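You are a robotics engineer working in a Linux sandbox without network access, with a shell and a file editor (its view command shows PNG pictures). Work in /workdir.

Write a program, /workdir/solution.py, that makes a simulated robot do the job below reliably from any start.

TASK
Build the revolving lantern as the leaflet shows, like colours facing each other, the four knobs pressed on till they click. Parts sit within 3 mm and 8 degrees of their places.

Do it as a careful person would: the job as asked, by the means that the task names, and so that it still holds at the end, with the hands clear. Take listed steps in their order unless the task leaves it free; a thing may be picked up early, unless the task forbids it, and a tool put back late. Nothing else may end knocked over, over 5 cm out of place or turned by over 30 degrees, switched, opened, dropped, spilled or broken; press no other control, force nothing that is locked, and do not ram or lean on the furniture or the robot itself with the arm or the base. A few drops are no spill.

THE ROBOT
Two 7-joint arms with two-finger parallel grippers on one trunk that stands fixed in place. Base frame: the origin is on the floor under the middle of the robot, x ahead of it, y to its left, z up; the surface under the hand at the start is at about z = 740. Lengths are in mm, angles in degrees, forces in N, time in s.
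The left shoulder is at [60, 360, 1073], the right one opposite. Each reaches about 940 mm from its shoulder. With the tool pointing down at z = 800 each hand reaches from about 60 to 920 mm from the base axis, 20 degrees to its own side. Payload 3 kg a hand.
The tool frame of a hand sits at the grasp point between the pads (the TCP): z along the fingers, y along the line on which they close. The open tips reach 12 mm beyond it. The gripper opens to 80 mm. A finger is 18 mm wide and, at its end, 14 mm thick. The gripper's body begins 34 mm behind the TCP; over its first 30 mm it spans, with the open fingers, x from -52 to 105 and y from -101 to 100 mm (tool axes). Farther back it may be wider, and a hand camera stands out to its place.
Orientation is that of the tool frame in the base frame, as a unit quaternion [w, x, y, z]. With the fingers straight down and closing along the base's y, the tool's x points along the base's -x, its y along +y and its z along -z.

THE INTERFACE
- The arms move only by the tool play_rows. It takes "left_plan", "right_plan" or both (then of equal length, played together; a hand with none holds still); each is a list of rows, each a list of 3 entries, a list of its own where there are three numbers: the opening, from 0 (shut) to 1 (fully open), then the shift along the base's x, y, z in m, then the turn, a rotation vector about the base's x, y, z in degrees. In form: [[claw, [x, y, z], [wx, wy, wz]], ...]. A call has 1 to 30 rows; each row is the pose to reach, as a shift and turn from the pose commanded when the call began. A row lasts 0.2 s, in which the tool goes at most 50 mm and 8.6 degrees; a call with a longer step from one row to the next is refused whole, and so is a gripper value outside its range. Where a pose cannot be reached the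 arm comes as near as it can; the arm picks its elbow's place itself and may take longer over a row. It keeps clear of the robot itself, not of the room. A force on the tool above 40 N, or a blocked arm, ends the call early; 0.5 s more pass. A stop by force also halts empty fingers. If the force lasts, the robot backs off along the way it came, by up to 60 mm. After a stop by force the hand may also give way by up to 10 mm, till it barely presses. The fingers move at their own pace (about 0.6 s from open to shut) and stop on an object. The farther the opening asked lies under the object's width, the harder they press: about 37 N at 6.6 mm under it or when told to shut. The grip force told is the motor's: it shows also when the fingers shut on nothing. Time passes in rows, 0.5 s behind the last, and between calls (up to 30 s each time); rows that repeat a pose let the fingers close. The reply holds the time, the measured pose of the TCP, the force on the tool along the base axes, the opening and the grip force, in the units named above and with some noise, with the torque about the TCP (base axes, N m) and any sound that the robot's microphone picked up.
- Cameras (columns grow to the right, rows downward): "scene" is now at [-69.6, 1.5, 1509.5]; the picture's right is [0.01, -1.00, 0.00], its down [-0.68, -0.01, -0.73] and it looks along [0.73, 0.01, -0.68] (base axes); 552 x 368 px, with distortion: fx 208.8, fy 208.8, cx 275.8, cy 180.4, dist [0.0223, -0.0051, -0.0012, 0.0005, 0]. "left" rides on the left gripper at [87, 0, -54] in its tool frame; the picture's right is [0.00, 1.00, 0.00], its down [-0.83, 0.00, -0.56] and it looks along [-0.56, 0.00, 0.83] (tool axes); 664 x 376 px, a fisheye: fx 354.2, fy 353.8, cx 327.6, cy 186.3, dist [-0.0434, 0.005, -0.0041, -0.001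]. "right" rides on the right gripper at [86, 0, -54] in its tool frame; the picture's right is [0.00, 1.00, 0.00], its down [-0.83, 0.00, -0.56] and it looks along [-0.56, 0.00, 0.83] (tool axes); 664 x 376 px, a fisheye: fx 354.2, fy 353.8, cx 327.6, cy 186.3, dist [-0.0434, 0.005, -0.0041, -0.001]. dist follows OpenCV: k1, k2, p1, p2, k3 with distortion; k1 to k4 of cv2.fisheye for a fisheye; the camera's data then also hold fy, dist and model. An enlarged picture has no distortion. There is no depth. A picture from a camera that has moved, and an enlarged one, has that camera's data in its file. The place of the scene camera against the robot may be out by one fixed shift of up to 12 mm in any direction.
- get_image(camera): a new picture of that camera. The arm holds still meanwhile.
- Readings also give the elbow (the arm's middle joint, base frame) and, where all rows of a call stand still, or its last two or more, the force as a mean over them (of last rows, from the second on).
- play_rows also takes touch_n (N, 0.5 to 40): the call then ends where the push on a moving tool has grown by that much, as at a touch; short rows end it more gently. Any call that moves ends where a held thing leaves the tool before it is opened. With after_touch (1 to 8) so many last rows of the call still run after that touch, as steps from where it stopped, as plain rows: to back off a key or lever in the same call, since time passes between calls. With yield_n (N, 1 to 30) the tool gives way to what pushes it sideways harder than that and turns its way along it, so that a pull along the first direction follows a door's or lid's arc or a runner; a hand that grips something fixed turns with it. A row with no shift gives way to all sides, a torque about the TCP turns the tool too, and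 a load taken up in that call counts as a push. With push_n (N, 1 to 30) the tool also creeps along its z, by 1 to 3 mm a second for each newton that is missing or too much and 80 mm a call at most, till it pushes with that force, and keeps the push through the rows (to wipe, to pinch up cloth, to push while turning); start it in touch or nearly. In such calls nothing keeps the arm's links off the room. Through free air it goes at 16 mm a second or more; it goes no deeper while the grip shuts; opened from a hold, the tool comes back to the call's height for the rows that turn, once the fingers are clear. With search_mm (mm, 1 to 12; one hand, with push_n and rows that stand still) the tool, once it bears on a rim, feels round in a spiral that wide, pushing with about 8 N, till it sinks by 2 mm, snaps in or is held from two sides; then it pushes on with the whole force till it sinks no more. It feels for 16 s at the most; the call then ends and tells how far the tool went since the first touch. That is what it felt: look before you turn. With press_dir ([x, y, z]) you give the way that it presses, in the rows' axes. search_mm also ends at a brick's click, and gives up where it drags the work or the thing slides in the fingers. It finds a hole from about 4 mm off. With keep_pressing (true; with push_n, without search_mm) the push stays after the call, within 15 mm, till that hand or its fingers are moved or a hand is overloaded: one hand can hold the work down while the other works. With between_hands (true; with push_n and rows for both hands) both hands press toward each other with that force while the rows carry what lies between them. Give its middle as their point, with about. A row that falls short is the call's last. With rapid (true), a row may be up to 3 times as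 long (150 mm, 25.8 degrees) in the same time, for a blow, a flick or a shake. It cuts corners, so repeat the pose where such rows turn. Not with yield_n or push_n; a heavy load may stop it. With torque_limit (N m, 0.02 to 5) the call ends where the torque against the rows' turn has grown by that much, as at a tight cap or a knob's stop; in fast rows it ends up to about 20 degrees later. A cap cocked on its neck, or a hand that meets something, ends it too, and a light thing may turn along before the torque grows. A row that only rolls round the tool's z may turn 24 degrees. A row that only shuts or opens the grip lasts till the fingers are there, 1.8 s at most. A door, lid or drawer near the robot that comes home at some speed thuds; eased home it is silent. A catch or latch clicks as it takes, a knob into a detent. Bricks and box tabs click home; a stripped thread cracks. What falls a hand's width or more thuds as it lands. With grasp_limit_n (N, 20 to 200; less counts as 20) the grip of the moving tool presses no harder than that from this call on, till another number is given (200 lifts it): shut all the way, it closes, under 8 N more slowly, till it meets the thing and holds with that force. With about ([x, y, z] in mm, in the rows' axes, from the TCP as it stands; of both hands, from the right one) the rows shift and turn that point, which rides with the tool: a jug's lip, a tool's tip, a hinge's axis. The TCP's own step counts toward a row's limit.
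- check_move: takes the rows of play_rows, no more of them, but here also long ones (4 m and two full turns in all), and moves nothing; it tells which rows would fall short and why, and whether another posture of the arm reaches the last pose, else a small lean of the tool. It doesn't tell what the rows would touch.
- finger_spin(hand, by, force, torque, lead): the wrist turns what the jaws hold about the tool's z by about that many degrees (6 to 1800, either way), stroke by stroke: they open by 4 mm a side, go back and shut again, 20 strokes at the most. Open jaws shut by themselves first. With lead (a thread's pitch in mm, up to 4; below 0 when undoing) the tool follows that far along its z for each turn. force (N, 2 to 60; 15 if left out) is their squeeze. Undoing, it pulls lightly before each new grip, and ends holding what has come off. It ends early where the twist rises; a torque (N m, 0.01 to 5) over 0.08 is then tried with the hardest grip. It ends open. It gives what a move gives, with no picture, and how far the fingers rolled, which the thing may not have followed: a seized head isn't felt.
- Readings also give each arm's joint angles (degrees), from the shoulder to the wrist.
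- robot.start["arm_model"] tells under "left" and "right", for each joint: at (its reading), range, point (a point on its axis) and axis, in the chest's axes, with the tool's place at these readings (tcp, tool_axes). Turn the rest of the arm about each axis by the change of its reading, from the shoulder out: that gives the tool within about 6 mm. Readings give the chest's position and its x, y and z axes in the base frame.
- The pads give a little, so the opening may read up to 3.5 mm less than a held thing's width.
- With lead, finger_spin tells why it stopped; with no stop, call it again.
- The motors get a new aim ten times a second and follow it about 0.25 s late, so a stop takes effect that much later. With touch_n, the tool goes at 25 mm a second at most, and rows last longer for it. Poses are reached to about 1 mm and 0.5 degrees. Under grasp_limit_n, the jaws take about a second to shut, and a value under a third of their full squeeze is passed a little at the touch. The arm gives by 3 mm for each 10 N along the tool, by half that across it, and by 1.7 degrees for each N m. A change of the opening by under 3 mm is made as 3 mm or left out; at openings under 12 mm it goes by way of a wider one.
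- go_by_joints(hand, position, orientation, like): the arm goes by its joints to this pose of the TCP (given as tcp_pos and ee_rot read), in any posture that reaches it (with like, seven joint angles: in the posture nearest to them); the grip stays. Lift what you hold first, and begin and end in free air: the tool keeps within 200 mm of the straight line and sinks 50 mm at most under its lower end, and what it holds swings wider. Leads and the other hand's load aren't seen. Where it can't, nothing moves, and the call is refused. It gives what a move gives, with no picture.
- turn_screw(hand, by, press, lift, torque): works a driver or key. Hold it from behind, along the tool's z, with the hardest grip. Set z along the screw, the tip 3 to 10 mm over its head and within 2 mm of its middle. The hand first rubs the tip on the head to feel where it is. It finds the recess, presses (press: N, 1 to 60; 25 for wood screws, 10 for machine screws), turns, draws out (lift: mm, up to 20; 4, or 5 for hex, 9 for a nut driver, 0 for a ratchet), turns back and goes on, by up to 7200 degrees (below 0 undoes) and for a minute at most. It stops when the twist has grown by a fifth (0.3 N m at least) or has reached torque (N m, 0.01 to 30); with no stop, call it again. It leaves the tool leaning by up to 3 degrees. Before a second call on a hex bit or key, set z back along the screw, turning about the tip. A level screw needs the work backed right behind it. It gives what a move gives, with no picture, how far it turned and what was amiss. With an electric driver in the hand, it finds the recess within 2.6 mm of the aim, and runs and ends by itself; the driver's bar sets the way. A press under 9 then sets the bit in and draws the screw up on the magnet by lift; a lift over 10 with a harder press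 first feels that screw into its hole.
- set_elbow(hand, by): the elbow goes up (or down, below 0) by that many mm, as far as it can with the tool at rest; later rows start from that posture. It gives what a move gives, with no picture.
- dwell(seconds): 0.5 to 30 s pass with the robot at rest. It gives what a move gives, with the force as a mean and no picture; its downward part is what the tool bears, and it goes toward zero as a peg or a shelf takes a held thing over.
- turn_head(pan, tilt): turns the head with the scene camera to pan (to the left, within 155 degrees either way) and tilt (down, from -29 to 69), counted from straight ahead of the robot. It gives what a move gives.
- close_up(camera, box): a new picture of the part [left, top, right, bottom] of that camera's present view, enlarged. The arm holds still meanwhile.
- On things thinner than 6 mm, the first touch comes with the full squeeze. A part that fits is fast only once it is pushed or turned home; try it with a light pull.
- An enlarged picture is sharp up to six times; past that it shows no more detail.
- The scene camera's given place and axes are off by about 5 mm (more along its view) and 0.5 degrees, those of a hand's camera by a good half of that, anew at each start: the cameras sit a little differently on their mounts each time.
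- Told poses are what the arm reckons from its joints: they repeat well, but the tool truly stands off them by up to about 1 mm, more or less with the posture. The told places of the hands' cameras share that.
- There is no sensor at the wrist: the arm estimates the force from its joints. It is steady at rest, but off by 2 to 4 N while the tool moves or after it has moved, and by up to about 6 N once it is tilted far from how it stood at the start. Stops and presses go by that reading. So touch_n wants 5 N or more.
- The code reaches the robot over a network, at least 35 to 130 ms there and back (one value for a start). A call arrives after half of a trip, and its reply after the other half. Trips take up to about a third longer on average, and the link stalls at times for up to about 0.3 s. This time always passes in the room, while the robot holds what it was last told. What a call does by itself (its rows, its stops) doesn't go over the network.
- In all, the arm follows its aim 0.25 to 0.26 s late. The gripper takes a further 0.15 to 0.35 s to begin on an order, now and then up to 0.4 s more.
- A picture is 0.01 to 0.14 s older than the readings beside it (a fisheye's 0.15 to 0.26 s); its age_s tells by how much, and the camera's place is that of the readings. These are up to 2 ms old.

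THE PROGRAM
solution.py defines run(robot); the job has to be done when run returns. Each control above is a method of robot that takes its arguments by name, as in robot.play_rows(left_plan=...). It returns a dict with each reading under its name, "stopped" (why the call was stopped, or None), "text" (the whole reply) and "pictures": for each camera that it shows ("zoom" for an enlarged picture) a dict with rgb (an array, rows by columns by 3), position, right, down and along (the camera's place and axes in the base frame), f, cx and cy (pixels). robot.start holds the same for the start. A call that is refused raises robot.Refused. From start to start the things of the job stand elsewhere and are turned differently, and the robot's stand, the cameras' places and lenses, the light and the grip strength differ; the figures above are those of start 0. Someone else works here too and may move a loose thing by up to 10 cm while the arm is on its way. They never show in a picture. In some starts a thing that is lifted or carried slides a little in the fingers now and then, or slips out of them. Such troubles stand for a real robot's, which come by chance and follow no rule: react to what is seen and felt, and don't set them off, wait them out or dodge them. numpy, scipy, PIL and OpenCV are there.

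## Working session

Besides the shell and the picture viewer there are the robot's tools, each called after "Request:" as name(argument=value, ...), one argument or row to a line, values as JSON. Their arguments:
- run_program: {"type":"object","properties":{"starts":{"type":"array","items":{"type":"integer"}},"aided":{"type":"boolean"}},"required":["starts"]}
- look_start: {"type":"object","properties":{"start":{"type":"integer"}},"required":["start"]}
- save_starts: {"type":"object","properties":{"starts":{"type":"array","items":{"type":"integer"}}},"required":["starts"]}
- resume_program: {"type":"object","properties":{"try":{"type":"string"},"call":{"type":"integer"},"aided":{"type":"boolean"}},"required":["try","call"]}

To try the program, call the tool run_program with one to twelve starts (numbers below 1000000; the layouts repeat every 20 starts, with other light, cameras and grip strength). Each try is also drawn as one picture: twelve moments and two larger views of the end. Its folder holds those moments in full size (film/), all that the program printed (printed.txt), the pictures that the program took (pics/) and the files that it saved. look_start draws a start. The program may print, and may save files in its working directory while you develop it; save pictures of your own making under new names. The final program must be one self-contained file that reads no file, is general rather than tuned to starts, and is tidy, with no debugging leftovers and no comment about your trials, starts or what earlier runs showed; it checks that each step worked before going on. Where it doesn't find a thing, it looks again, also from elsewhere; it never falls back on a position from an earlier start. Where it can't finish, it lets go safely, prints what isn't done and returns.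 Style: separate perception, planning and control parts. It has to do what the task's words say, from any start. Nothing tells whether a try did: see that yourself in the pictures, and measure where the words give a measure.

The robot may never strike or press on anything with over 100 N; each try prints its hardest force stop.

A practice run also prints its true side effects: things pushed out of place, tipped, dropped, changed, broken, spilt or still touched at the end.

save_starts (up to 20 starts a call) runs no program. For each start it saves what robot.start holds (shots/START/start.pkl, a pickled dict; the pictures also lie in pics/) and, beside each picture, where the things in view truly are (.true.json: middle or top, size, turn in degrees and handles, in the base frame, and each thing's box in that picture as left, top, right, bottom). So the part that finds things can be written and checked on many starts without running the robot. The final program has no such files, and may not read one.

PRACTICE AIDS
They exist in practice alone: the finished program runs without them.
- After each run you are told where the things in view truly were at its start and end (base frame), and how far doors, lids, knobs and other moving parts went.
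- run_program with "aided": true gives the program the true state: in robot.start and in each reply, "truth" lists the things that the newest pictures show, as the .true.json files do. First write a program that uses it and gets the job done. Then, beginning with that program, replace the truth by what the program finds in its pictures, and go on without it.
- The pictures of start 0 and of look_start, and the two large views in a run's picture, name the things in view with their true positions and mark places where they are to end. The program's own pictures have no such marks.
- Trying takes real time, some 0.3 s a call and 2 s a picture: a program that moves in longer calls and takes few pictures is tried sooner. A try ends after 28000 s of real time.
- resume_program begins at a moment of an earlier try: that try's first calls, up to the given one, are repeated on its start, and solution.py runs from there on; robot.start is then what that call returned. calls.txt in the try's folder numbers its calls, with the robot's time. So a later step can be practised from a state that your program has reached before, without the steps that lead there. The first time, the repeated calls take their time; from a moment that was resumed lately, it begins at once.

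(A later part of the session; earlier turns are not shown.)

```bash
cd /workdir; cat src/b_parts.py
```

```text
# =============================================================================
# The kit: shapes of the parts, and where the leaflet puts them on the base
# =============================================================================

GREEN, RED, WOOD, BRASS, WHITE, STEEL, BLACK, BROWN, YELLOW, DARK = range(10)
MATERIAL_COLOURS = [(0.39, 0.50, 0.43), (0.46, 0.15, 0.14), (0.55, 0.45, 0.26), (0.38, 0.31, 0.10),
                    (0.62, 0.62, 0.60), (0.45, 0.45, 0.45), (0.12, 0.12, 0.12), (0.36, 0.25, 0.15),
                    (0.68, 0.57, 0.18), (0.14, 0.11, 0.09)]

TABLE_Z = 740.0
CORNERS = ((1, 1), (1, -1), (-1, 1), (-1, -1))
BASE_HALF, BASE_FLOOR = 90.0, 22.0
ROD_OFFSET, ROD_TOP = 65.0, 167.0
RING_OFFSET, RING_TOP, BOSS_TOP, SOCKET_TOP = 36.0, 29.0, 36.0, 27.0
POST_LENGTH, PANEL_SIZE, TOP_PLATE, SPINDLE_LENGTH = 124.0, 116.0, 8.5, 93.0
POST_RACK_FLOOR, POST_PINS, SPINDLE_CUP = 12.0, (-54, 0, 54, 108), -108
PANEL_RACK_FLOOR, PANEL_SLOTS, PANEL_OVERHANG = 10.0, (-72, -24, 24, 72), 30.0


def ring(outer, inner, top, at, bore):
    """A brass ring on the base; its walls mirror the red floor."""
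    return [lathe([(outer, BASE_FLOOR), (outer, top)], RED, at), lathe([(outer, top), (inner, top)], BRASS, at),
            lathe([(inner, top), (inner, BASE_FLOOR)], bore, at)]


def base_mesh():
    slab = [(0, 3), (87.5, 3), (89.3, 3.8), (90, 5.6), (90, 19.4), (89.3, 21.2), (87.5, 22), (0, 22)]
    pieces = [square_lathe(slab, RED)] + ring(11, 7.7, BOSS_TOP, (0, 0, 0), DARK)
    for side in (1, -1):
        pieces += ring(22, 20, RING_TOP, (0, side * RING_OFFSET, 0), RED)
    for i, j in CORNERS:
        at = (i * ROD_OFFSET, j * ROD_OFFSET, 0)
        wall = [(13.6, BASE_FLOOR), (13.6, SOCKET_TOP), (11.6, SOCKET_TOP), (10.8, SOCKET_TOP - 1), (10.8, BASE_FLOOR)]
        rod = [(3, BASE_FLOOR), (3, ROD_TOP - 1.5), (1.7, ROD_TOP), (0, ROD_TOP)]
        pieces += [square_lathe(wall, RED, at), lathe(rod, STEEL, at, 12)]
    return Mesh(*pieces)


def post_mesh():
    ribs = [block((6.1 * i - 3.9, 6.1 * j - 3.9, 0), (6.1 * i + 3.9, 6.1 * j + 3.9, POST_LENGTH), WOOD)
            for i, j in CORNERS]
    bore = lathe([(0, -0.05), (3.45, -0.05), (3.45, POST_LENGTH + 0.05), (0, POST_LENGTH + 0.05)], DARK, sides=12)
    return Mesh(*ribs, block((-5.5, -5.5, 0), (5.5, 5.5, POST_LENGTH), WOOD), bore)


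def panel_mesh(*colour):
    """A panel, with its coloured field where the colour is given."""
    half = PANEL_SIZE / 2
    return Mesh(block((-half, -1.5, 0), (half, 1.5, PANEL_SIZE), WOOD),
                *[block((-50, -1.55, half - 50), (50, 1.55, half + 50), material) for material in colour])


def top_mesh():
    frame = square_lathe([(52, 0), (77.8, 0), (77.8, TOP_PLATE), (52, TOP_PLATE), (52, 0)], RED)
    legs = [block((-6.8, y - 7.8, TOP_PLATE), (6.8, y + 7.8, 29), RED) for y in (63.6, -63.6)]
    holes = [lathe([(4, TOP_PLATE + 0.05), (0, TOP_PLATE + 0.05)], DARK, (i * ROD_OFFSET, j * ROD_OFFSET, 0), 16)
             for i, j in CORNERS]
    return Mesh(frame, block((-6.8, -71.4, 28.6), (6.8, 71.4, 43.5), RED), *legs, *holes)


def wheel_mesh():
    """The drum, its vanes as a disc of no sure colour, and the hub."""
    return Mesh(lathe([(0, 0), (43.7, 0), (43.7, 38), (41.2, 38)], WHITE, sides=32),
                lathe([(41.2, 38), (41.2, 37), (0, 37)], STEEL, sides=32),
                lathe([(7.1, 37), (7.1, 59), (5, 62), (0, 62)], YELLOW, sides=16))


def post_rack_mesh():
    cup = lathe([(11.5, POST_RACK_FLOOR), (11.5, 22), (8.5, 22), (8.5, POST_RACK_FLOOR)], BROWN, (0, SPINDLE_CUP, 0))
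    pins = [lathe([(3, POST_RACK_FLOOR), (3, 32), (0, 32)], STEEL, (0, y, 0), 8) for y in POST_PINS]
    return Mesh(block((-25, -138, 0), (25, 138, POST_RACK_FLOOR), BROWN), cup, *pins)


def panel_rack_mesh():
    walls = [block((-45, slot + y - 2.5, PANEL_RACK_FLOOR), (45, slot + y + 2.5, 33), BROWN)
             for slot in PANEL_SLOTS for y in (4.7, -4.7)]
    return Mesh(block((-45, -95, 0), (45, 95, PANEL_RACK_FLOOR), BROWN), *walls)


def finger_mesh(width):
    """The fingers in the tool frame, a little oversize, for telling what they hide."""
    pieces = []
    for side in (1, -1):
        for inner, outer, low, high in ((0, 15.5, -7, 12.5), (7, 27, -36, -6)):
            y = sorted([side * (width / 2 + inner), side * (width / 2 + outer)])
            pieces.append(block((-10, y[0], low), (10, y[1], high), BLACK))
    return Mesh(*pieces)


HAND = Mesh(block((-23, -104, -126), (23, 104, -34), BLACK), block((-52, -17, -80), (-19, 17, -42), BLACK),
            block((76, -13, -78), (108, 13, -44), BLACK), block((19, -6, -96), (80, 6, -70), BLACK),
            lathe([(0, -260), (48, -260), (48, -104), (0, -104)], BLACK, sides=12))


@dataclass(eq=False)
class Kind:
    """A sort of part. Its frame stands upright with the origin in the middle of its underside."""
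    name: str
    mesh: Mesh
    period: float = 0.0       # the turn about its axis after which it is the same; 0 for a round part
    width: float = 0.0        # across the jaws
    grips: tuple = ()         # places of the TCP in the part's frame, the best first
    pitches: tuple = ()       # leans of the tool, the best first
    entry: float = 0.0        # how far above its seat it first meets the lantern
    grip_yaw: float = 0.0
    squeeze: float = 200.0
    proud: float = 4.0        # how far above its seat it may stay when it is set in lightly
    stations: tuple = ()      # (height, width) of the places where it is taken when it has fallen over
    rights: float = 0.0       # the lean from which it safely settles upright by itself

    @property
    def height(self):
        return self.mesh.corners[:, 2].max()

    @property
    def span(self):
        """How far it reaches out from its axis."""
        return np.linalg.norm(self.mesh.corners[:, :2], axis=1).max()

    @property
    def stands(self):
        """Whether it can be picked up and stood on the table."""
        return self.width > 4

    @property
    def opening(self):
        return max(self.width + 10, 16)

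    def end_for_end(self, at):
        return at @ pose(self.mesh.centre) @ leaning(180) @ pose(-self.mesh.centre)

    def resting(self, at):
        """The pose moved up or down till the part touches the table."""
        return raised(at, TABLE_Z - moved(at, self.mesh.corners)[:, 2].min())


BASE = Kind("base", base_mesh(), 180, 22, ((0, 0, 37),), (0, 8, 15), grip_yaw=90)
LIGHT = Kind("tea light", Mesh(lathe([(0, 0), (18.1, 0), (18.1, 19), (0, 19)], WHITE),
                               lathe([(3, 19), (4.2, 24.3), (1, 33.5), (0, 33.5)], BRASS, sides=12)),
             width=36, grips=((0, 0, 22),), pitches=(4, 8, 0, 15), entry=7, squeeze=25,
             stations=((17, 36), (10, 36)), rights=30)
SPINDLE = Kind("spindle", Mesh(lathe([(0, 0), (7, 0), (7, 29), (0, 29)], BRASS),
                               lathe([(2.2, 29), (2.2, 87), (0.7, 93), (0, 93)], STEEL, sides=12)),
               width=4.4, grips=((0, 0, 80), (0, 0, 86)), pitches=(15, 20, 8, 25, 0, 30, 35, 40, 45), entry=14,
               stations=((62, 4.4), (80, 4.4), (48, 4.4), (18, 14)))
WHEEL = Kind("shadow wheel", wheel_mesh(), width=14, grips=((0, 0, 56),), pitches=(0, 8, 15, 22), entry=15,
             stations=((56, 14),), rights=20)
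POST = Kind("post", post_mesh(), 90, 20, ((0, 0, 117),), (20, 25, 15, 30, 10, 35, 40, 0, 45, -25, -35, -45),
            entry=145, proud=3.0, stations=((100, 20), (116, 20), (80, 20), (62, 20)))
PANEL, RED_PANEL, YELLOW_PANEL = (
    Kind(name, panel_mesh(*colour), 180, 3, ((0, 0, 106), (-20, 0, 106), (-36, 0, 106)),
         (15, 20, 10, 25, 30, 0, 35, -15, -25, 42), entry=119, proud=8.0)
    for name, *colour in (("panel",), ("red panel", RED), ("yellow panel", YELLOW)))
PANELS = (RED_PANEL, YELLOW_PANEL)
TOP = Kind("top", top_mesh(), 180, 13.6, ((0, 0, 39),), (0, 10, 20, 30, -10, -20), entry=21, grip_yaw=90)
KNOB = Kind("knob", Mesh(lathe([(3.4, 0), (8.5, 0), (8.5, 17.2), (4, 23), (0, 23)], BRASS),
                         lathe([(0, 0), (3.4, 0)], DARK)),
            width=17, grips=((0, 0, 18),), pitches=(0, 10, 20, -15, 27, -28), entry=12.5,
            stations=((16, 17), (9, 17)), rights=22)
POST_RACK = Kind("post rack", post_rack_mesh(), 360)
PANEL_RACK = Kind("panel rack", panel_rack_mesh(), 180)
LEAFLET = Kind("leaflet", Mesh(*[block((9.4 * k, -230, 17.6 * k), (9.4 * k + 10, 230, 17.6 * k + 17.6), WHITE)
                                 for k in range(15)]), 360)
LEAFLET_FOOT = Mesh(block((0, -214, 0), (1, 214, 40), WHITE), block((-30, -214, 0), (0, 214, 0.1), GREEN))
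PATTERNED = [kind.mesh for kind in (LEAFLET, WHEEL, PANEL, *PANELS)]

RACK_CONTENTS = {
    POST_RACK: [(SPINDLE, pose((0, SPINDLE_CUP, POST_RACK_FLOOR)))]
    + [(POST, pose((0, y, POST_RACK_FLOOR))) for y in POST_PINS],
    PANEL_RACK: [(PANEL, pose((0, y, PANEL_RACK_FLOOR))) for y in PANEL_SLOTS]}

WHEEL_SEAT, KNOB_STROKE = 67.5, 2.0
SLIDE_ALLOWANCE = 20.0        # how far a part may have slid down in the fingers unnoticed
LIFTS = {SPINDLE: 25, POST: 70, RED_PANEL: 40, YELLOW_PANEL: 40}


def corner_seats(height):
    return [pose((i * ROD_OFFSET, j * ROD_OFFSET, height)) for i, j in CORNERS]


# The leaflet's steps in their order; the base's y runs through its rings.
STEPS = (
    [(LIGHT, pose((0, side * RING_OFFSET, BASE_FLOOR))) for side in (-1, 1)]
    + [(SPINDLE, pose((0, 0, BASE_FLOOR))), (WHEEL, pose((0, 0, WHEEL_SEAT)))]
    + [(POST, seat) for seat in corner_seats(BASE_FLOOR)]
    + [(RED_PANEL, pose((side * ROD_OFFSET, 0, SOCKET_TOP), 90)) for side in (1, -1)]
    + [(YELLOW_PANEL, pose((0, side * ROD_OFFSET, SOCKET_TOP))) for side in (1, -1)]
    + [(TOP, pose((0, 0, BASE_FLOOR + POST_LENGTH)))]
    + [(KNOB, seat) for seat in corner_seats(BASE_FLOOR + POST_LENGTH + TOP_PLATE)])


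def sits_at(kind, at, seat, slack=4.0):
    """Whether a part at `at` is in this seat, as far as its own symmetry lets one tell."""
    local = inverse(seat) @ at
    twist = wrapped(yaw_of(local), kind.period) if kind.period else 0
    return np.linalg.norm(local[:3, 3]) < slack and tilt_of(local) < 6 and abs(twist) < 10


@dataclass(eq=False)
class Thing:
    """A thing, with the pose where it was last known to be."""
    kind: Kind
    at: np.ndarray = field(default_factory=pose)
    lost: bool = False        # it has to be found again among the things that stand on the table
    astray: bool = False      # it may lie anyhow and on anything
    held: bool = False
    rack: object = None       # the rack that it stands in
    misses: int = 0           # how often in a row something went wrong with it
    checked: bool = False     # of a built part: it was seen in its place
    clicked: bool = False

    @property
    def body(self):
        return self.kind.mesh, self.at

    @property
    def fallen(self):
        return tilt_of(self.at) > 8

    @property
    def top(self):
        return moved(self.at, self.kind.mesh.corners)[:, 2].max()

    def note_miss(self):
        """The part was not got hold of. It may only have been moved along the table, but not twice in a row."""
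        self.misses += 1
        self.astray = self.misses > 1 or self.fallen


class Bench:
    """What is believed to stand where. The poses of the built parts are kept in the base's frame."""

    def __init__(self):
        self.base, self.built = Thing(BASE), []
        self.fixtures = [Thing(kind) for kind in (POST_RACK, PANEL_RACK, LEAFLET)]
        self.loose = [Thing(kind) for kind in (TOP, WHEEL, LIGHT, LIGHT, KNOB, KNOB, KNOB, KNOB)]
        self.loose += [Thing(kind, at, rack=rack)
                       for rack in self.fixtures for kind, at in RACK_CONTENTS.get(rack.kind, [])]

    def pending(self):
        """The leaflet's steps that are still to do, in their order."""
        return [(kind, seat) for kind, seat in STEPS
                if not any(part.kind is kind and distance(part.at, seat) < 10 for part in self.built)]

    def due(self):
        """The kind of part that comes next, and its free seats."""
        pending = self.pending()
        return pending[0][0], [seat for kind, seat in pending if kind is pending[0][0]]

    def at_rest(self):
        """The loose parts whose places are known."""
        return [part for part in self.loose if not (part.held or part.astray)]

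    def on_table(self):
        """The things that stand upright on the table by themselves, the large ones first."""
        things = self.fixtures + [part for part in self.at_rest()
                                  if not (part.rack or part.fallen) and part.at[2, 3] < TABLE_Z + 1]
        return [self.base] + sorted(things, key=lambda thing: (thing.kind is LEAFLET) - thing.kind.mesh.radius)

    def clutter_top(self):
        """How high the loose parts outside the racks reach."""
        return max([part.top for part in self.at_rest() if not part.rack] + [TABLE_Z + KNOB.height])

    def missing(self):
        return [thing for thing in self.on_table() if thing.lost]

    def laden(self, thing):
        """The mesh of a thing together with the parts that stand on it."""
        riders = [part.body for part in self.built] if thing is self.base else [
            (part.kind.mesh, inverse(thing.at) @ part.at) for part in self.at_rest() if part.rack is thing]
        return joined([(thing.kind.mesh, pose())] + riders) if riders else thing.kind.mesh

    def relocate(self, thing, at):
        for part in self.loose:
            if part.rack is thing:
                part.at = at @ inverse(thing.at) @ part.at
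        thing.at, thing.lost = at, False

    def build(self, part, seat, **state):
        self.loose.remove(part)
        self.built.append(Thing(part.kind, seat, **state))

    def niches(self, kind):
        """(pose, holder) for the free seats of the lantern and the places in the racks that suit such a part."""
        seats = [(self.base.at @ seat, self.base) for wanted, seat in self.pending() if wanted is kind]
        return seats + [(rack.at @ slot, rack) for rack in self.fixtures
                        for wanted, slot in RACK_CONTENTS.get(rack.kind, []) if wanted.height == kind.height]

    def settle(self, part, at):
        """Files a stray part that was found at `at`: as built, as racked, or as standing or lying about."""
        kind = part.kind
        if kind in (POST, *PANELS) and at[2, 2] < 0:
            at = kind.end_for_end(at)
        part.at, part.rack, part.astray, part.lost = at, None, False, False
        for niche, holder in self.niches(kind):
            if holder is self.base and sits_at(kind, at, niche):
                self.build(part, inverse(holder.at) @ niche, checked=True)
                return
            if holder is not self.base and distance(at, niche) < 8 and not part.fallen:
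                part.at, part.rack = raised(at, niche[2, 3] - at[2, 3]), holder
                return
        for tilt, rest in ((0, pose(at[:3, 3], yaw_of(at))), (90, lying(at))):
            if abs(tilt_of(at) - tilt) < 300 / (kind.height + 10) and distance(kind.resting(rest), rest) < 3:
                part.at = kind.resting(rest)

    def doubt_wheel(self, stray):
        """A part that has fallen over near the open lantern may have struck the wheel on its way."""
        if stray.fallen and distance(stray.at, self.base.at) < 250 and self.due()[0] is POST:
            for part in self.built:
                part.checked &= part.kind is not WHEEL

    def imagine(self, site=None, gone=(), new=(), built=()):
        """The bench as it would be after some changes."""
        other = copy.copy(self)
        other.base = self.base if site is None else Thing(BASE, site)
        other.loose = [part for part in self.loose if part not in gone] + list(new)
        other.built = self.built + list(built)
        return other

    def lantern(self, without=None):
        parts = [part for part in self.built if part is not without]
        return [self.base.body] + [(part.kind.mesh, self.base.at @ part.at) for part in parts]

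    def surroundings(self, without=None):
        return [thing.body for thing in self.fixtures + self.at_rest() if thing is not without]

    def bodies(self, without=None):
        return self.lantern(without) + self.surroundings(without)
```

```bash
cd /workdir; python3 dev/vf.py 031_start3 112 114 -s500; sed 's/ *||.*//' runs/031_start19/log.txt | grep -A70 -m1 SETBACK | grep -v "^ *#" | cut -c1-150 | head -50
```

```text
   SETBACK the tea light slipped out of the left hand
== CK 126 built 0 t265
look_round
== CK 131 built 0 t0
hunt tea light[673.8 -13.5 935.8|-53.3 t0.3]
 views_round right 420 200 tea light[673.8 -13.5 935.8|-53.3 t0.3]
 F41 HUNT tea light [134, 137, 139] merit 0.20 [620.2 -271.1 758.6|-168.6 t90.0] z (1.00 0.07 0) mid (636.9 -269.9 758.6)
 views_round left 420 200 tea light[673.8 -13.5 935.8|-53.3 t0.3]
 F42 HUNT tea light [142, 144, 146] merit 0.23 [669.9 -245.8 758.6|22.7 t90.0] z (-0.96 -0.29 0) mid (653.9 -250.7 758.6)
 views_round left 420 200 tea light[673.8 -13.5 935.8|-53.3 t0.3]
 F43 HUNT tea light [149, 151, 153] merit 0.34 [730.7 -209.6 758.3|25.0 t90.0] z (-0.96 -0.28 0) mid (714.6 -214.3 758.3)
 views_round right 420 200 tea light[673.8 -13.5 935.8|-53.3 t0.3]
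 F44 HUNT tea light [159, 161, 163] merit 0.25 [875.3 -188.7 758.0|-119.0 t90.0] z (-0.44 -0.90 0.00) mid (867.9 -203.8 758.0)
 views_round left 420 200 tea light[673.8 -13.5 935.8|-53.3 t0.3]
 F45 HUNT tea light [168, 170, 172] merit 0.33 [621.7 -31.3 785.0|63.7 t33.6] z (-0.34 0.44 -0.83) mid (616.0 -24.0 771.1)
 views_round right 420 200 tea light[673.8 -13.5 935.8|-53.3 t0.3]
 F46 HUNT tea light [176, 178, 180] merit 0.32 [1005.0 -194.1 779.1|17.2 t52.1] z (0.28 0.74 -0.61) mid (1009.7 -181.7 768.8)
 views_round left 420 200 tea light[673.8 -13.5 935.8|-53.3 t0.3]
 F47 HUNT tea light [183, 185, 187] merit 0.47 [1111.7 201.9 758.7|-111.3 t90.0] z (-0.06 -1.00 0.00) mid (1110.7 185.2 758.7)
 views_round right 420 200 tea light[673.8 -13.5 935.8|-53.3 t0.3]
 F48 HUNT tea light [193, 195, 197] merit 0.49 [899.0 -320.6 827.6|32.1 t31.4] z (0.10 0.51 0.85) mid (900.6 -312.0 841.9)
 views_round right 420 200 tea light[673.8 -13.5 935.8|-53.3 t0.3]
```

View /tmp/m.png

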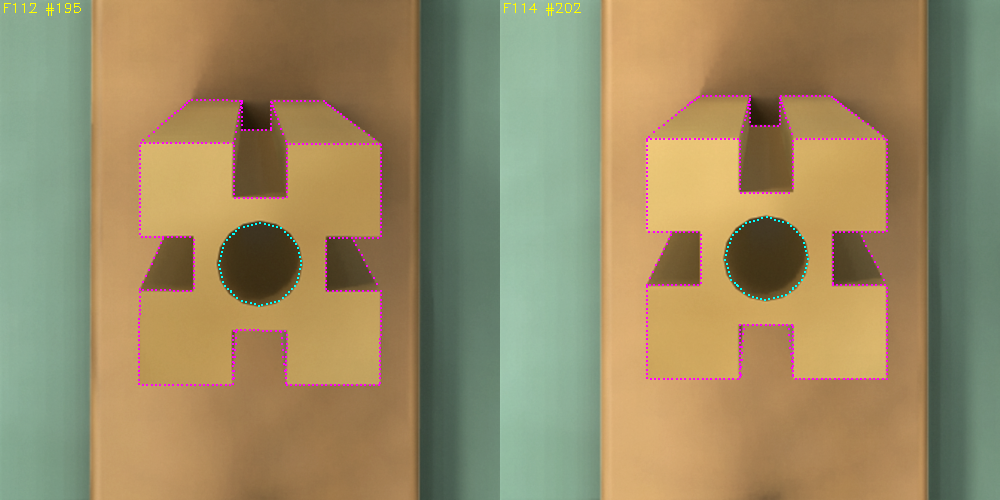

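```bash
cd /workdir; cat src/c_vision.py; sed -n 1,200p src/e_cameras.py
```

```text
# =============================================================================
# Perception: pictures, and fitting the parts' shapes to the edges in them
# =============================================================================

def tones(rgb):
    """Two hue features and a faint brightness feature of balanced colours."""
    total = rgb.sum(-1) + 0.08
    return np.stack([(rgb[..., 0] - rgb[..., 1]) / total, (rgb[..., 1] - rgb[..., 2]) / total,
                     0.06 * np.log(total)], -1)


MATERIAL_TONES = tones(np.array(MATERIAL_COLOURS))


class View:
    """An enlarged picture with balanced colours.

    `camera` has the axes right, down and along; `tool` is the hand that carried it; `blinds` are the hands in view.
    """

    def __init__(self, picture, gains):
        self.rgb = np.asarray(picture["rgb"], np.float32)[..., :3] * np.asarray(gains, np.float32) / 255
        self.told = camera_pose(picture)
        self.camera = self.told
        self.focal, self.centre = picture["f"], np.array([picture["cx"], picture["cy"]])
        self.size = np.array(self.rgb.shape[1::-1])
        self.tool, self.blinds = None, []

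    @property
    def eye(self):
        return self.camera[:3, 3]

    def project(self, points):
        local = moved(inverse(self.camera), points)
        return self.centre + self.focal * local[..., :2] / np.maximum(local[..., 2:], 1.0)

    def depth(self, points):
        return (points - self.eye) @ self.camera[:3, 2]

    def rays(self, pixels):
        flat = (np.asarray(pixels, float) - self.centre) / self.focal
        return np.concatenate([flat, np.ones_like(flat[..., :1])], -1) @ self.camera[:3, :3].T

    def on_level(self, pixels, height):
        rays = self.rays(pixels)
        return self.eye + rays * (height - self.eye[2]) / np.minimum(rays[..., 2:], -1e-3)

    def shows(self, points, margin=0.0):
        pixels = self.project(points)
        return np.all((pixels >= margin) & (pixels <= self.size - 1 - margin), -1) & (self.depth(points) > 10)

    def colours(self, pixels):
        flat = np.asarray(pixels, np.float32).reshape(len(pixels), -1, 2)
        colours = cv2.remap(self.rgb, flat, None, cv2.INTER_LINEAR, borderMode=cv2.BORDER_REPLICATE)
        return colours.reshape(np.shape(pixels)[:-1] + (3,))


def camera_pose(picture):
    axes = np.array([picture["right"], picture["down"], picture["along"]], float).T
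    return pose(picture["position"], axes=Rotation.from_matrix(axes).as_matrix())


class Sight:
    """Casts rays from a view into a list of (mesh, pose)."""

    def __init__(self, view, bodies):
        self.view = view
        corners = np.concatenate([moved(at, mesh.corners)[mesh.triangles] for mesh, at in bodies])
        normals = np.concatenate([mesh.normals @ at[:3, :3].T for mesh, at in bodies])
        materials = np.concatenate([mesh.materials for mesh, _ in bodies])
        owners = np.concatenate([np.full(len(mesh.triangles), k) for k, (mesh, _) in enumerate(bodies)])
        pixels = view.project(corners)
        offsets = np.einsum("ij,ij->i", corners[:, 0] - view.eye, normals)
        keep = ((offsets < 0) & (view.depth(corners).max(1) > 5)
                & np.all((pixels.max(1) >= 0) & (pixels.min(1) <= view.size), -1))
        spokes = unit(corners[keep] - view.eye)
        self.walls = np.cross(spokes, np.roll(spokes, -1, axis=1)).transpose(1, 2, 0).astype(np.float32)
        self.offsets, self.normals = offsets[keep], normals[keep]
        self.materials, self.owners = materials[keep], owners[keep]

    def cast(self, pixels):
        """Depth, material, normal and body of what each pixel shows; the table where nothing is hit."""
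        rays = self.view.rays(pixels)
        count = len(rays)
        depth, material = np.full(count, 1e6), np.full(count, GREEN)
        normal, owner = np.tile(UP, (count, 1)), np.full(count, -1)
        ray, face = np.nonzero(np.all(rays.astype(np.float32) @ self.walls <= 0, axis=0))
        reach = self.offsets[face] / np.minimum(np.einsum("ij,ij->i", rays[ray], self.normals[face]), -1e-9)
        order = np.argsort(-reach)
        ray, face = ray[order], face[order]
        depth[ray], material[ray] = reach[order], self.materials[face]
        normal[ray], owner[ray] = self.normals[face], self.owners[face]
        return depth, material, normal, owner


class Outline:
    """Points on the edges of a mesh that a view should show, each with the change of tone across it."""

    def __init__(self, view, mesh, at, others=(), count=450):
        self.view = view
        edge, share = self._spread(view, mesh, at, count)
        ends = mesh.corners[mesh.edges[edge]]
        local = ends[:, 0] + share[:, None] * (ends[:, 1] - ends[:, 0])
        points = moved(at, local)
        pixels = view.project(points)
        along = unit(view.project(moved(at, local + 0.1 * unit(ends[:, 1] - ends[:, 0]))) - pixels)
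        across = np.c_[-along[:, 1], along[:, 0]]
        sight = Sight(view, [(mesh, at), *others, *view.blinds])
        _, near_material, near_normal, near_owner = sight.cast(pixels - 1.2 * across)
        _, far_material, far_normal, far_owner = sight.cast(pixels + 1.2 * across)
        visible = (sight.cast(pixels)[0] > view.depth(points) - 1.0) & ((near_owner == 0) | (far_owner == 0))
        for side in (-7, 7):
            visible &= sight.cast(pixels + side * across)[1] != BLACK
        contrast = MATERIAL_TONES[far_material] - MATERIAL_TONES[near_material]
        coloured = (np.linalg.norm(contrast, axis=1) > 0.07) & (near_material != STEEL) & (far_material != STEEL)
        shaded = (near_material != far_material) | (np.einsum("ij,ij->i", near_normal, far_normal) < 0.7)
        keep = visible & (coloured | shaded) & view.shows(points, 6)
        self.edge, self.share = edge[keep], share[keep]
        self.local, self.pixels = local[keep], pixels[keep]
        self.along, self.across = along[keep], across[keep]
        self.contrast, self.coloured = contrast[keep], coloured[keep]
        self.points = points[keep]
        self.scale = view.focal / view.depth(self.points)

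    @staticmethod
    def _spread(view, mesh, at, count):
        """Evenly spaced places on the silhouette and on the sharp edges that face the camera."""
        ends = mesh.corners[mesh.edges]
        normals = mesh.normals[mesh.edge_faces]
        facing = np.einsum("ikj,ij->ik", normals, moved(inverse(at), view.eye) - ends[:, 0]) > 0
        sharp = np.einsum("ij,ij->i", normals[:, 0], normals[:, 1]) < 0.7
        sharp |= mesh.edge_faces[:, 0] == mesh.edge_faces[:, 1]
        chosen = np.flatnonzero((facing[:, 0] != facing[:, 1]) | (sharp & facing[:, 0]))
        pixels = np.clip(view.project(moved(at, ends[chosen])), -view.size, 2 * view.size)
        lengths = np.linalg.norm(pixels[:, 1] - pixels[:, 0], axis=1) + 1e-6
        marks = np.cumsum(lengths)
        places = np.arange(2.0, marks[-1], max(3.0, marks[-1] / (2 * count)))
        which = np.searchsorted(marks, places)
        return chosen[which], 1 - (marks[which] - places) / lengths[which]

    def __len__(self):
        return len(self.pixels)

    def scan(self, reach):
        """Measures, out to `reach` mm across every point, how much the picture looks like its edge."""
        half = int(np.clip(reach * self.scale.max(), 4, 160)) + 4
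        self.offsets = np.arange(-half, half + 1.0)
        self.reach = np.clip(reach * self.scale, 3, half - 4)
        grid = (self.pixels[:, None, None] + self.offsets[:, None, None] * self.across[:, None, None]
                + np.arange(-2.0, 3)[:, None] * self.along[:, None, None])
        colours = self.view.colours(grid).mean(2)
        change = ndimage.gaussian_filter1d(tones(colours), 1.3, axis=1, order=1) * 4.5
        size = np.linalg.norm(self.contrast, axis=1)[:, None]
        by_hue = np.einsum("ijk,ik->ij", change, unit(self.contrast)) / np.maximum(size, 0.07)
        by_shade = np.linalg.norm(change * [1, 1, 3], axis=2) / 0.1
        self.response = np.where(self.coloured[:, None], by_hue, by_shade).clip(0)
        self.slope = np.linalg.norm(ndimage.gaussian_filter1d(colours, 1.0, axis=1, order=1), axis=2)
        return self

    def matches(self):
        """Where each edge was found, in pixels, and how far that is to be trusted."""
        rows = np.arange(len(self))
        peak = self.response >= ndimage.maximum_filter1d(self.response, 3, axis=1)
        away = np.abs(self.offsets) / self.reach[:, None]
        merit = np.where(peak & (away <= 1), np.minimum(self.response, 0.8) * (1 - 0.6 * away), 0)
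        best = merit.argmax(1).clip(2, len(self.offsets) - 3)
        trust = np.where(merit.max(1) > 0, np.clip((self.response[rows, best] - 0.2) / 0.3, 0, 1), 0)
        best = best - 1 + self.slope[rows[:, None], best[:, None] + [-1, 0, 1]].argmax(1)
        before, here, after = (self.slope[rows, best + step] for step in (-1, 0, 1))
        finer = np.clip(0.5 * (after - before) / np.maximum(2 * here - before - after, 1e-6), -0.7, 0.7)
        found = self.pixels + (self.offsets[best] + finer)[:, None] * self.across
        return found, trust * np.where(self.coloured, 1.0, 0.4)

    def misses(self, at, found):
        return np.einsum("ij,ij->i", found - self.view.project(moved(at, self.local)), self.across)

    def levers(self, frame):
        """How many pixels each edge moves per mm and degree that the mesh moves in `frame`."""
        view = self.view
        slant = np.einsum("ij,ij->i", self.across, (self.pixels - view.centre) / view.focal)
        push = self.scale[:, None] * np.c_[self.across, -slant] @ view.camera[:3, :3].T
        moment = np.radians(np.cross(self.points - frame[:3, 3], push))
        return np.c_[push @ frame[:3, :3], moment @ frame[:3, :3]]


def firm_weights(outline, misses, trust, tolerance):
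    """Least-squares weights that ignore edges found farther off than about `tolerance` mm."""
    limit = np.maximum(tolerance * outline.scale, 1.0)
    noise = np.hypot(0.5, 0.05 * outline.scale)
    return trust / (1 + (misses / limit) ** 2) ** 2 / noise ** 2 * min(1.0, 40 / len(outline))


@dataclass
class Fit:
    at: np.ndarray
    covariance: np.ndarray
    support: float = 0.0      # the share of the telling edge points that were found where they should be


def best_twist(outlines, frame, spread, generator):
    """Searches the motions within `spread` for the one that lays the most edges on strong responses."""
    levers = [outline.levers(frame) for outline in outlines]
    centres, width = np.zeros((1, 6)), spread.copy()
    for _ in range(5):
        twists = np.concatenate([centres, centres[generator.integers(len(centres), size=700)]
                                 + generator.normal(size=(700, 6)) * width])
        scores = -0.004 * np.sum((twists / spread) ** 2, axis=1)
        for outline, lever in zip(outlines, levers):
            blur = max(0.3 * np.median(np.linalg.norm(lever * width, axis=1)), 0.6)
            weight = np.where(outline.coloured, 1.0, 0.3)
            merit = ndimage.maximum_filter1d(np.minimum(outline.response, 0.7), 2 * int(blur) + 1, axis=1)
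            merit = ndimage.gaussian_filter1d(merit, blur / 2, axis=1) * (weight / weight.sum())[:, None]
            columns = np.rint(twists @ lever.T - outline.offsets[0]).astype(int).clip(0, len(outline.offsets) - 1)
            scores += merit[np.arange(len(outline)), columns].sum(1) / len(outlines)
        centres, width = twists[np.argsort(-scores)[:25]], width * 0.5
    return centres[0]


def fit_pose(views, mesh, guess, spread, frame=None, others=()):
    """Fits a mesh to the views. `spread` tells how far it may have moved along and about `frame`'s axes."""
    frame = pose(guess[:3, 3]) if frame is None else frame
    spread = np.maximum(np.array(spread, float), 1e-3)
    leeway = max(spread[:3].max(), np.radians(spread[3:].max()) * mesh.radius)
    twist, generator = np.zeros(6), np.random.default_rng(0)

    def placed():
        return frame @ small_motion(twist) @ inverse(frame) @ guess

    def scanned(reach):
        outlines = [Outline(view, mesh, placed(), others) for view in views]
        return [outline.scan(reach) for outline in outlines if len(outline) >= 12]

    share = 1.0
    while share == 1.0 or share * leeway > 1.5:
        outlines = scanned(3 * leeway * share)
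        if not outlines:
            return Fit(guess, np.diag(spread ** 2))
        twist += best_twist(outlines, frame @ small_motion(twist), spread * share, generator)
        share *= 0.3
    for reach in (1.6, 0.9, 0.6):
        outlines = scanned(reach)
        if not outlines:
            return Fit(guess, np.diag(spread ** 2))
        matches = [outline.matches() for outline in outlines]
        levers = [outline.levers(frame @ small_motion(twist)) for outline in outlines]
        for _ in range(4):
            information, pull, agreed = np.diag(spread ** -2.0), -twist / spread ** 2, []
            for outline, (found, trust), lever in zip(outlines, matches, levers):
                misses = outline.misses(placed(), found)
                weights = firm_weights(outline, misses, trust, 0.4 * reach)
                information += lever.T @ (weights[:, None] * lever)
                pull += lever.T @ (weights * misses)
                close = np.abs(misses) < np.maximum(0.7 * outline.scale, 1.3)
                agreed.append((close & (trust > 0.1))[outline.coloured])
            twist += np.linalg.solve(information, pull)
    agreed = np.concatenate(agreed)
    return Fit(placed(), np.linalg.inv(information), float(agreed.sum() / max(len(agreed), 20)))


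# =============================================================================
# Perception: the cameras, their errors, and the measurements the job asks for
# =============================================================================

def told_tool(reading, side):
    w, x, y, z = reading[side + "_ee_rot"]
    return pose(reading[side + "_tcp_pos"], axes=Rotation.from_quat([x, y, z, w]).as_matrix())


class Camera:
    """One of the robot's cameras; `error` leads from its told pose to its true one."""

    def __init__(self, robot, name):
        self.robot, self.name = robot, name
        self.lens = robot.start["pictures"][name]
        self.size = np.array(np.shape(self.lens["rgb"])[1::-1])
        self.error, self.gains = np.eye(4), None

    def _close_ups(self, boxes):
        pictures = [self.robot.close_up(camera=self.name, box=np.ravel(box).tolist())["pictures"]["zoom"]
                    for box in boxes]
        if self.gains is None:
            self.gains = table_gains(pictures)
        views = [View(picture, self.gains) for picture in pictures]
        for view in views:
            view.camera = view.told @ self.error
        return views


class HeadCamera(Camera):
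    PAN, TILT = 4, 42
    WORK_AREA = np.array([(x, y, z) for x, z in ((480, TABLE_Z), (1000, 900)) for y in (-430, 540)])

    def __init__(self, robot):
        super().__init__(robot, "scene")
        robot.turn_head(pan=self.PAN, tilt=self.TILT)
        view = View(robot.get_image(camera="scene")["pictures"]["scene"], (1, 1, 1))
        corners = view.project(self.WORK_AREA).clip(2, self.size - 2)
        (left, top), (right, bottom) = corners.min(0), corners.max(0)
        middle = (left + right) / 2
        self.boxes = [(left, top, middle + 2, bottom), (middle - 2, top, right, bottom)]

    def views(self):
        return self._close_ups(self.boxes)

    def calibrate(self, base_at):
        """Corrects the camera's pose by where the bare base seems to stand; tells whether that worked."""
        views, (x, y), yaw = self.views(), base_at[:2, 3], yaw_of(base_at)
        seen = Chart(views).find(BASE.mesh, (x - 50, y - 50, yaw - 5), (x + 50, y + 50, yaw + 5))
        if seen is None:
            return False
        camera = shifted(views[0].camera, base_at[:3, 3] - seen[:3, 3])
        for view in views:
            view.camera = camera
        fit = fit_pose(views, BASE.mesh, base_at, (4, 4, 8, 0.2, 0.2, 0.4), frame=camera)
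        self.error = inverse(views[0].told) @ base_at @ inverse(fit.at) @ camera
        return True


class HandCamera(Camera):
    def __init__(self, robot, side):
        super().__init__(robot, side)
        self.mount = inverse(told_tool(robot.start, side)) @ camera_pose(self.lens)

    def view(self, tool, points, border=12.0):
        """An enlarged picture of these points, with `border` mm around them, from the hand as it stands."""
        local = moved(inverse(tool @ self.mount @ self.error), points)
        angles = np.arctan2(np.linalg.norm(local[:, :2], axis=1), local[:, 2]).clip(0, 1.2)
        radii = angles * np.polyval(np.r_[self.lens["dist"][::-1], 1], angles ** 2)
        pixels = (self.lens["cx"], self.lens["cy"]) + self.lens["f"] * radii[:, None] * unit(local[:, :2])
        pad = border * self.lens["f"] / np.linalg.norm(local, axis=1).mean()
        low, high = (pixels.min(0) - pad).clip(0, self.size), (pixels.max(0) + pad).clip(0, self.size)
        half = np.minimum(max((high - low).max(), 60), self.size) / 2
        centre = np.clip((low + high) / 2, half, self.size - half)
        view, = self._close_ups([(centre - half, centre + half)])
        view.tool = view.told @ inverse(self.mount)
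        return view

    def calibrate(self, views, fits):
        """Finds the camera's error from fits of the base in several views; gives the base's true pose, or None."""
        arm_noise = np.diag([0.35] * 3 + [0.05] * 3) ** 2
        whiteners = [np.linalg.cholesky(np.linalg.inv(fit.covariance + arm_noise)).T for fit in fits]

        def base_at(values):
            return pose(values[6:9], values[9])

        def misfits(values):
            seen = [view.camera @ inverse(view.told @ small_motion(values[:6])) @ base_at(values) for view in views]
            return np.concatenate([values[:3] / 3, values[3:6] / 0.4, [(values[8] - TABLE_Z) / 0.3]] + [
                whitener @ offset_between(at, fit.at) for whitener, at, fit in zip(whiteners, seen, fits)])

        first = np.r_[np.zeros(6), fits[0].at[:3, 3], yaw_of(fits[0].at)]
        values = optimize.least_squares(misfits, first, loss="soft_l1", f_scale=2.0).x
        if np.abs(misfits(values)).max() > 7:
            return None
        self.error = small_motion(values[:6])
        return base_at(values)


SEARCH_LOW, SEARCH_HIGH = (505, -500), (1000, 600)


def search_for(chart, bench, thing, nearby=False):
    """The pose of a thing, near where it last stood or anywhere in the chart, or None."""
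    if thing.kind is LEAFLET:
        at, score = chart.search(LEAFLET_FOOT, (860, -250, -30), (1160, 250, 30))
        return at if score > 0.4 else None
    mesh, place, yaw = bench.laden(thing), thing.at[:2, 3], yaw_of(thing.at)
    if nearby and not place.any():
        return None
    if nearby:
        swing = 5 if thing.kind.period else 0
        return chart.find(mesh, (*place - 22, yaw - swing), (*place + 22, yaw + swing))
    swing = thing.kind.period / 2 if mesh is thing.kind.mesh else 60
    return chart.find(mesh, (*SEARCH_LOW, yaw - swing), (*SEARCH_HIGH, yaw + swing))


def find_lost(views, bench):
    """Finds what it can of the lost things: where they last stood, or else anywhere in the views."""
    chart = Chart(views)
    for blind in views[0].blinds:
        chart.explain(*blind)
    for thing in bench.on_table():
        if not thing.lost:
            chart.explain(bench.laden(thing), thing.at)
    for nearby in (True, False):
        for thing in bench.missing():
            at = search_for(chart, bench, thing, nearby)
            if at is not None:
                bench.relocate(thing, at)
                chart.explain(bench.laden(thing), at)


def fit_loose(view, bench, part):
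    """Fits a part that rests near where it is believed to be."""
    lean = 1.0 if part.rack else 0.0
    twist = np.degrees(2 / part.kind.mesh.radius) if part.fallen else 2 if part.kind.period else 0
    spread = np.array([3, 3, 0, lean, lean / 2, twist])
    frame = pose(moved(part.at, part.kind.mesh.centre)) if part.fallen else part.at
    others = bench.bodies(part)
    fits = [fit_pose([view], part.kind.mesh, part.at, scale * spread + (0, 0, 0.7, 0, 0, 0), frame, others)
            for scale in (1, 3)]
    fit = fits[1] if fits[1].support > fits[0].support + 0.08 else fits[0]
    fit.at[2, 3] = part.at[2, 3]
    return fit


def fit_held(views, bench, kind, tool, held):
    """Fits a part between the fingers; unless it is just as believed, it may have slid down or swung round."""
    frame = pose(tool[:3, 3], axes=held[:3, :3]) @ pose(yaw=kind.grip_yaw)
    twist, others, long = 1.0 if kind.period else 0, bench.bodies(), kind.height > 80
    best = fit_pose(views, kind.mesh, held, (1.5, 1.5, 1.5, 1.2, 1.2, twist), frame, others)
    to_beat = best.support + 0.08
    for drop, swing in ((0, 0), (8, 0), (18, 0), (0, 12), (0, -12), (0, 24), (0, -24), (0, 36), (0, -36)):
        if best.support > (0.8 if not swing else 0.65 if long else 0.45):
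            break
        guess = frame @ small_motion(np.array([0, 0, -drop, 0, swing, 0])) @ inverse(frame) @ held
        spread = (6, 1.5, 5, 1.2, 4, twist) if long or swing else (1.2, 1.2, 5, 1.2, 1.2, twist)
        fit = fit_pose(views, kind.mesh, guess, spread, frame, others)
        if fit.support > to_beat:
            best, to_beat = fit, fit.support
    return best


def fit_lantern(views, bench, spread):
    """Fits the base, with the posts and the top that are on it, as one body."""
    firm = [part for part in bench.built if part.kind in (POST, TOP)]
    others = bench.surroundings() + [(part.kind.mesh, bench.base.at @ part.at)
                                     for part in bench.built if part not in firm]
    mesh = joined([(BASE.mesh, pose())] + [part.body for part in firm])
    return fit_pose(views, mesh, bench.base.at, spread, frame=raised(bench.base.at, 80), others=others)


def anchor(view, bench):
    """Nudges a view's camera so that it shows the lantern where that is believed to stand; gives the support."""
    fit = fit_lantern([view], bench, (0.8, 0.8, 0.8, 0.12, 0.12, 0.12))
    if fit.support > 0.4:
        view.camera = bench.base.at @ inverse(fit.at) @ view.camera
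    return fit.support


def redness(view, bench, panel):
    """Of the panel's coloured field that the view shows: how much is red, and how many points that rests on."""
    field = np.array([(x, 0, z) for x in np.linspace(-42, 42, 15) for z in np.linspace(16, 100, 15)])
    points = moved(panel.at, field)
    pixels = view.project(points[view.shows(points, 3)])
    _, material, _, owner = Sight(view, [(RED_PANEL.mesh, panel.at), *bench.bodies(panel), *view.blinds]).cast(pixels)
    pixels = pixels[(owner == 0) & (material == RED)]
    if not len(pixels):
        return 0.5, 0
    _, red, yellow, _ = family_shares(view.colours(pixels)).sum(0)
    return red / max(red + yellow, 1e-6), len(pixels)
```

```bash
cd /workdir; for f in runs/02[0134]_*/log.txt runs/031_*/log.txt; do sed 's/ *||.*//' $f | grep -B3 "SETBACK.*slipped" | grep -E "^ *#.*STOP|WHY|SETBACK" | sed 's/^ *//; s/WHY stopped //; s/ (left hand.*//; s/ (right hand.*//; s/SETBACK the //; s/slipped out.*/\n/; s/F([^)]*)//; s/STOP.*//' | tr '\n' ' ' | sed 's/  #/\n#/g' | sed "s|^|$(basename $(dirname $f)) |"; echo; done | grep -v '^$' | cut -c1-140; cat dev/f5.py; grep -n "def " dev/common.py
```

```text
021_start2 #166 L n20 c0.00 (-87.9 -454.8 114.1) > (839.4 215.8 1057.6) w0.0   in row 9 post   
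021_start8 #149 L n16 c0.00 (-155.8 -223.5 158.7) > (779.5 186.6 1022.8) w0.0   in row 9 spindle   
021_start9 #458 L n5 c0.00 (0.0 0 30.0) > (635.3 195.3 787.7) w0.0   in row 5 knob   
023_start14 #51 R n10 c0.00 (0.0 0.0 -186.1) touch=7.0 > (560.5 -20.7 827.1) w0.0   in row 7 knob   
023_start15 #167 L n9 c0.00 (-0.1 0 70.0) > (828.9 252.8 931.5) w0.0   in row 8 post   
023_start16 #226 L n22 c0.00 (-196.7 -510.9 114.0) > (748.0 245.6 1057.4) w0.0   in row 12 post   
023_start20 #115 L n5 c0.00 (0 0.0 30.0) > (686.8 369.9 791.8) w27.4   in row 5 tea light   
023_start6 #73 L n20 c0.00 (87.1 -323.0 166.1) > (670.7 260.2 965.1) w16.8   in row 10 tea light   
023_start7 #363 L n14 c0.00 (160.5 -95.8 188.8) > (609.7 180.4 792.5) w0.0   in row 1 knob   
024_start14 #228 L n9 c0.00 (0.1 0.1 70.0) > (849.8 427.5 929.3) w0.0   in row 8 post   
024_start6 #186 L n17 c0.00 (-184.3 -307.9 114.0) > (710.1 167.5 1057.3) w0.0   in row 12 post 
024_start6 #238 L n14 c0.00 (6.9 7.2 34.7) > (734.3 199.1 1032.5) w0.0   in row 8 post 
024_start6 #267 L n14 c0.00 (-65.6 112.1 165.5) > (803.5 148.3 910.4) w0.0   in row 5 post   
024_start7 #249 L n20 c0.00 (-199.7 -335.8 113.6) > (663.1 126.4 1057.3) w0.0   in row 16 post   
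031_start12 #221 L n17 c0.00 (-125.0 -193.0 159.0) > (775.0 182.7 1022.9) w0.0   in row 9 spindle   
031_start15 #213 L n9 c0.00 (-0.2 0.1 70.0) > (837.8 360.6 934.1) w0.0   in row 8 post   
031_start19 #126 L n18 c0.00 (104.8 -172.0 165.9) > (673.9 -13.5 957.8) w13.9   in row 17 tea light   
031_start2 #220 L n9 c0.00 (0 0 70.0) > (840.4 474.4 911.9) w0.0   in row 6 post 
031_start2 #268 R n6 c0.00 (0.2 1.4 40.0) > (861.4 -171.5 895.3) w0.0   in row 6 red panel   
031_start8 #380 R n5 c0.00 (0.5 1.3 40.0) > (867.2 -80.8 896.1) w0.0   in row 5 red panel   
031_start9 #74 R n5 c0.00 (-21.0 0.3 42.1) > (540.1 -60.0 829.7) w0.0   in row 5 knob 
031_start9 #322 L n21 c0.00 (-259.5 -321.6 114.1) > (644.6 170.7 1057.2) w0.0   in row 15 post 
031_start9 #351 L n19 c0.00 (-245.8 -371.2 113.8) > (661.8 215.3 1057.7) w0.0   in row 12 post   
# random fallen parts: which recovery plan serves?
exec(open('/workdir/dev/f4.py').read().split("if __name__")[0])
import functools
STAGE={'L':(LIGHT,(0,1)),'S':(SPINDLE,(2,)),'P':(POST,(4,5,6,7)),'K':(KNOB,(13,14,15,16))}
@functools.cache
def prepared(s):
    st=pickle.load(open(f'shots/{s}/start.pkl','rb')); b=bench_of(s); M=[ArmModel(st,k) for k in('left','right')]
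    K=[p for p in b.loose if p.kind is KNOB]
    for i,p in enumerate(K):
        if p.at[0,3]==560: p.at=pose((575,-40-60*(i-2),740))
    was=b.base.at; site,way=plan_site(M,b); b.base.at=site
    for t in way: t.at=next(free_spots(b,t,[swept_by_base(was,site)],t.at[:2,3]))
    return M,b
def case(key,n):
    g=np.random.default_rng(n); kind,stages=STAGE[key]; M,b0=prepared(int(n//5%20)); b=b0.imagine(); stage=g.choice(stages)
    for k,seat in STEPS[:stage]: b.build(min([p for p in b.loose if p.kind is k],key=lambda p:distance(p.at,b.base.at)),seat)
    old=min([p for p in b.loose if p.kind is kind],key=lambda p:distance(p.at,b.base.at)); b.loose.remove(old)
    outl=[footprint(*x) for x in b.bodies()]
    while True:
        xy=blend(old.at,b.base.at,g.uniform(0,0.8))[:2,3]+g.normal(size=2)*45
        at=kind.resting(pose((*xy,740),g.uniform(0,360))@leaning(90)@pose(-kind.mesh.centre))
        f=footprint(kind.mesh,at)
        if xy[0]>505 and all(gap_between(f,o)>0 for o in outl): break
    part=Thing(kind,at); b.loose.append(part)
    return M,b,part,gap_between(f,outl[0]),min(gap_between(f,o) for o in outl[1+len(b.built):])
def solve(key,n):
    M,b,part,gl,go=case(key,n); t=time.process_time()
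    how='stand' if plan_stand(M,b,part) else 'rescue' if plan_rescue(M,b,part) else 'drag' if plan_drag_out(M,b,part) else 'NONE'
    return n,how,time.process_time()-t,gl,go,moved(part.at,part.kind.mesh.centre)[:2],bearing_of(part.at[:3,2])
if __name__=='__main__':
    from multiprocessing import Pool
    with Pool(2) as pool:
      for key in sys.argv[1]:
        R=pool.map(functools.partial(solve,key),eval(sys.argv[2]),5)
        print(key,{h:(sum(r[1]==h for r in R),'%.0fs'%max([0]+[r[2] for r in R if r[1]==h])) for h in('stand','rescue','drag','NONE')})
        print('  ',' '.join('%d:%.0f/%.0f(%.0f,%.0f,%.0f)'%(r[0],r[3],r[4],*r[5],r[6]) for r in R if r[1]=='NONE'),flush=True)
5:def overlay(view,bodies,up=1,count=900,col=(0,255,255)):
14:def truth(s):
19:def load_ck(run,call=None):
23:        def persistent_load(s,p):
```

```bash
cd /workdir; sed 's/ *||.*//' runs/031_start12/log.txt | grep -A30 -m1 SETBACK | grep -v "^ *#" | cut -c1-150 | head -14; grep HUNT runs/031_start12/log.txt | head -3; python3 dev/vf.py 031_start12 $(grep HUNT runs/031_start12/log.txt | head -1 | sed 's/ *F\([0-9]*\).*/\1/') -s450
```

```text
   SETBACK the spindle slipped out of the left hand
== CK 221 built 2 t469
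look_round
== CK 225 built 2 t0
hunt spindle[775.1 182.1 942.9|10.1 t0.4]
 views_round left 420 200 spindle[775.1 182.1 942.9|10.1 t0.4]
 F95 HUNT spindle [227, 229, 231] merit 0.58 [817.2 115.0 746.4|1.3 t38.1] z (-0.48 0.38 0.79) mid (794.7 132.8 782.9)
 views_round left 257 77 spindle[817.2 115.0 746.4|1.3 t38.1]
 F96 HUNT spindle [234, 236, 238] merit 0.59 [817.0 114.2 746.5|3.8 t41.5] z (-0.57 0.33 0.75) mid (790.4 129.6 781.3)
 views_round left 420 200 spindle[817.2 115.0 746.4|1.3 t38.1]
 F97 HUNT spindle [240, 242, 244] merit 1.20 [802.1 135.4 747.4|159.8 t90.0] z (0.57 -0.82 0) mid (828.8 97.2 747.4)
 views_round left 257 77 spindle[802.1 135.4 747.4|159.8 t90.0]
 F98 HUNT spindle [247, 250, 253] merit 1.15 [801.6 135.4 747.8|124.7 t90.0] z (0.56 -0.83 0) mid (827.8 97.0 747.8)
 F95 HUNT spindle [227, 229, 231] merit 0.58 [817.2 115.0 746.4|1.3 t38.1] z (-0.48 0.38 0.79) mid (794.7 132.8 782.9)
 F96 HUNT spindle [234, 236, 238] merit 0.59 [817.0 114.2 746.5|3.8 t41.5] z (-0.57 0.33 0.75) mid (790.4 129.6 781.3)
 F97 HUNT spindle [240, 242, 244] merit 1.20 [802.1 135.4 747.4|159.8 t90.0] z (0.57 -0.82 0) mid (828.8 97.2 747.4)
```

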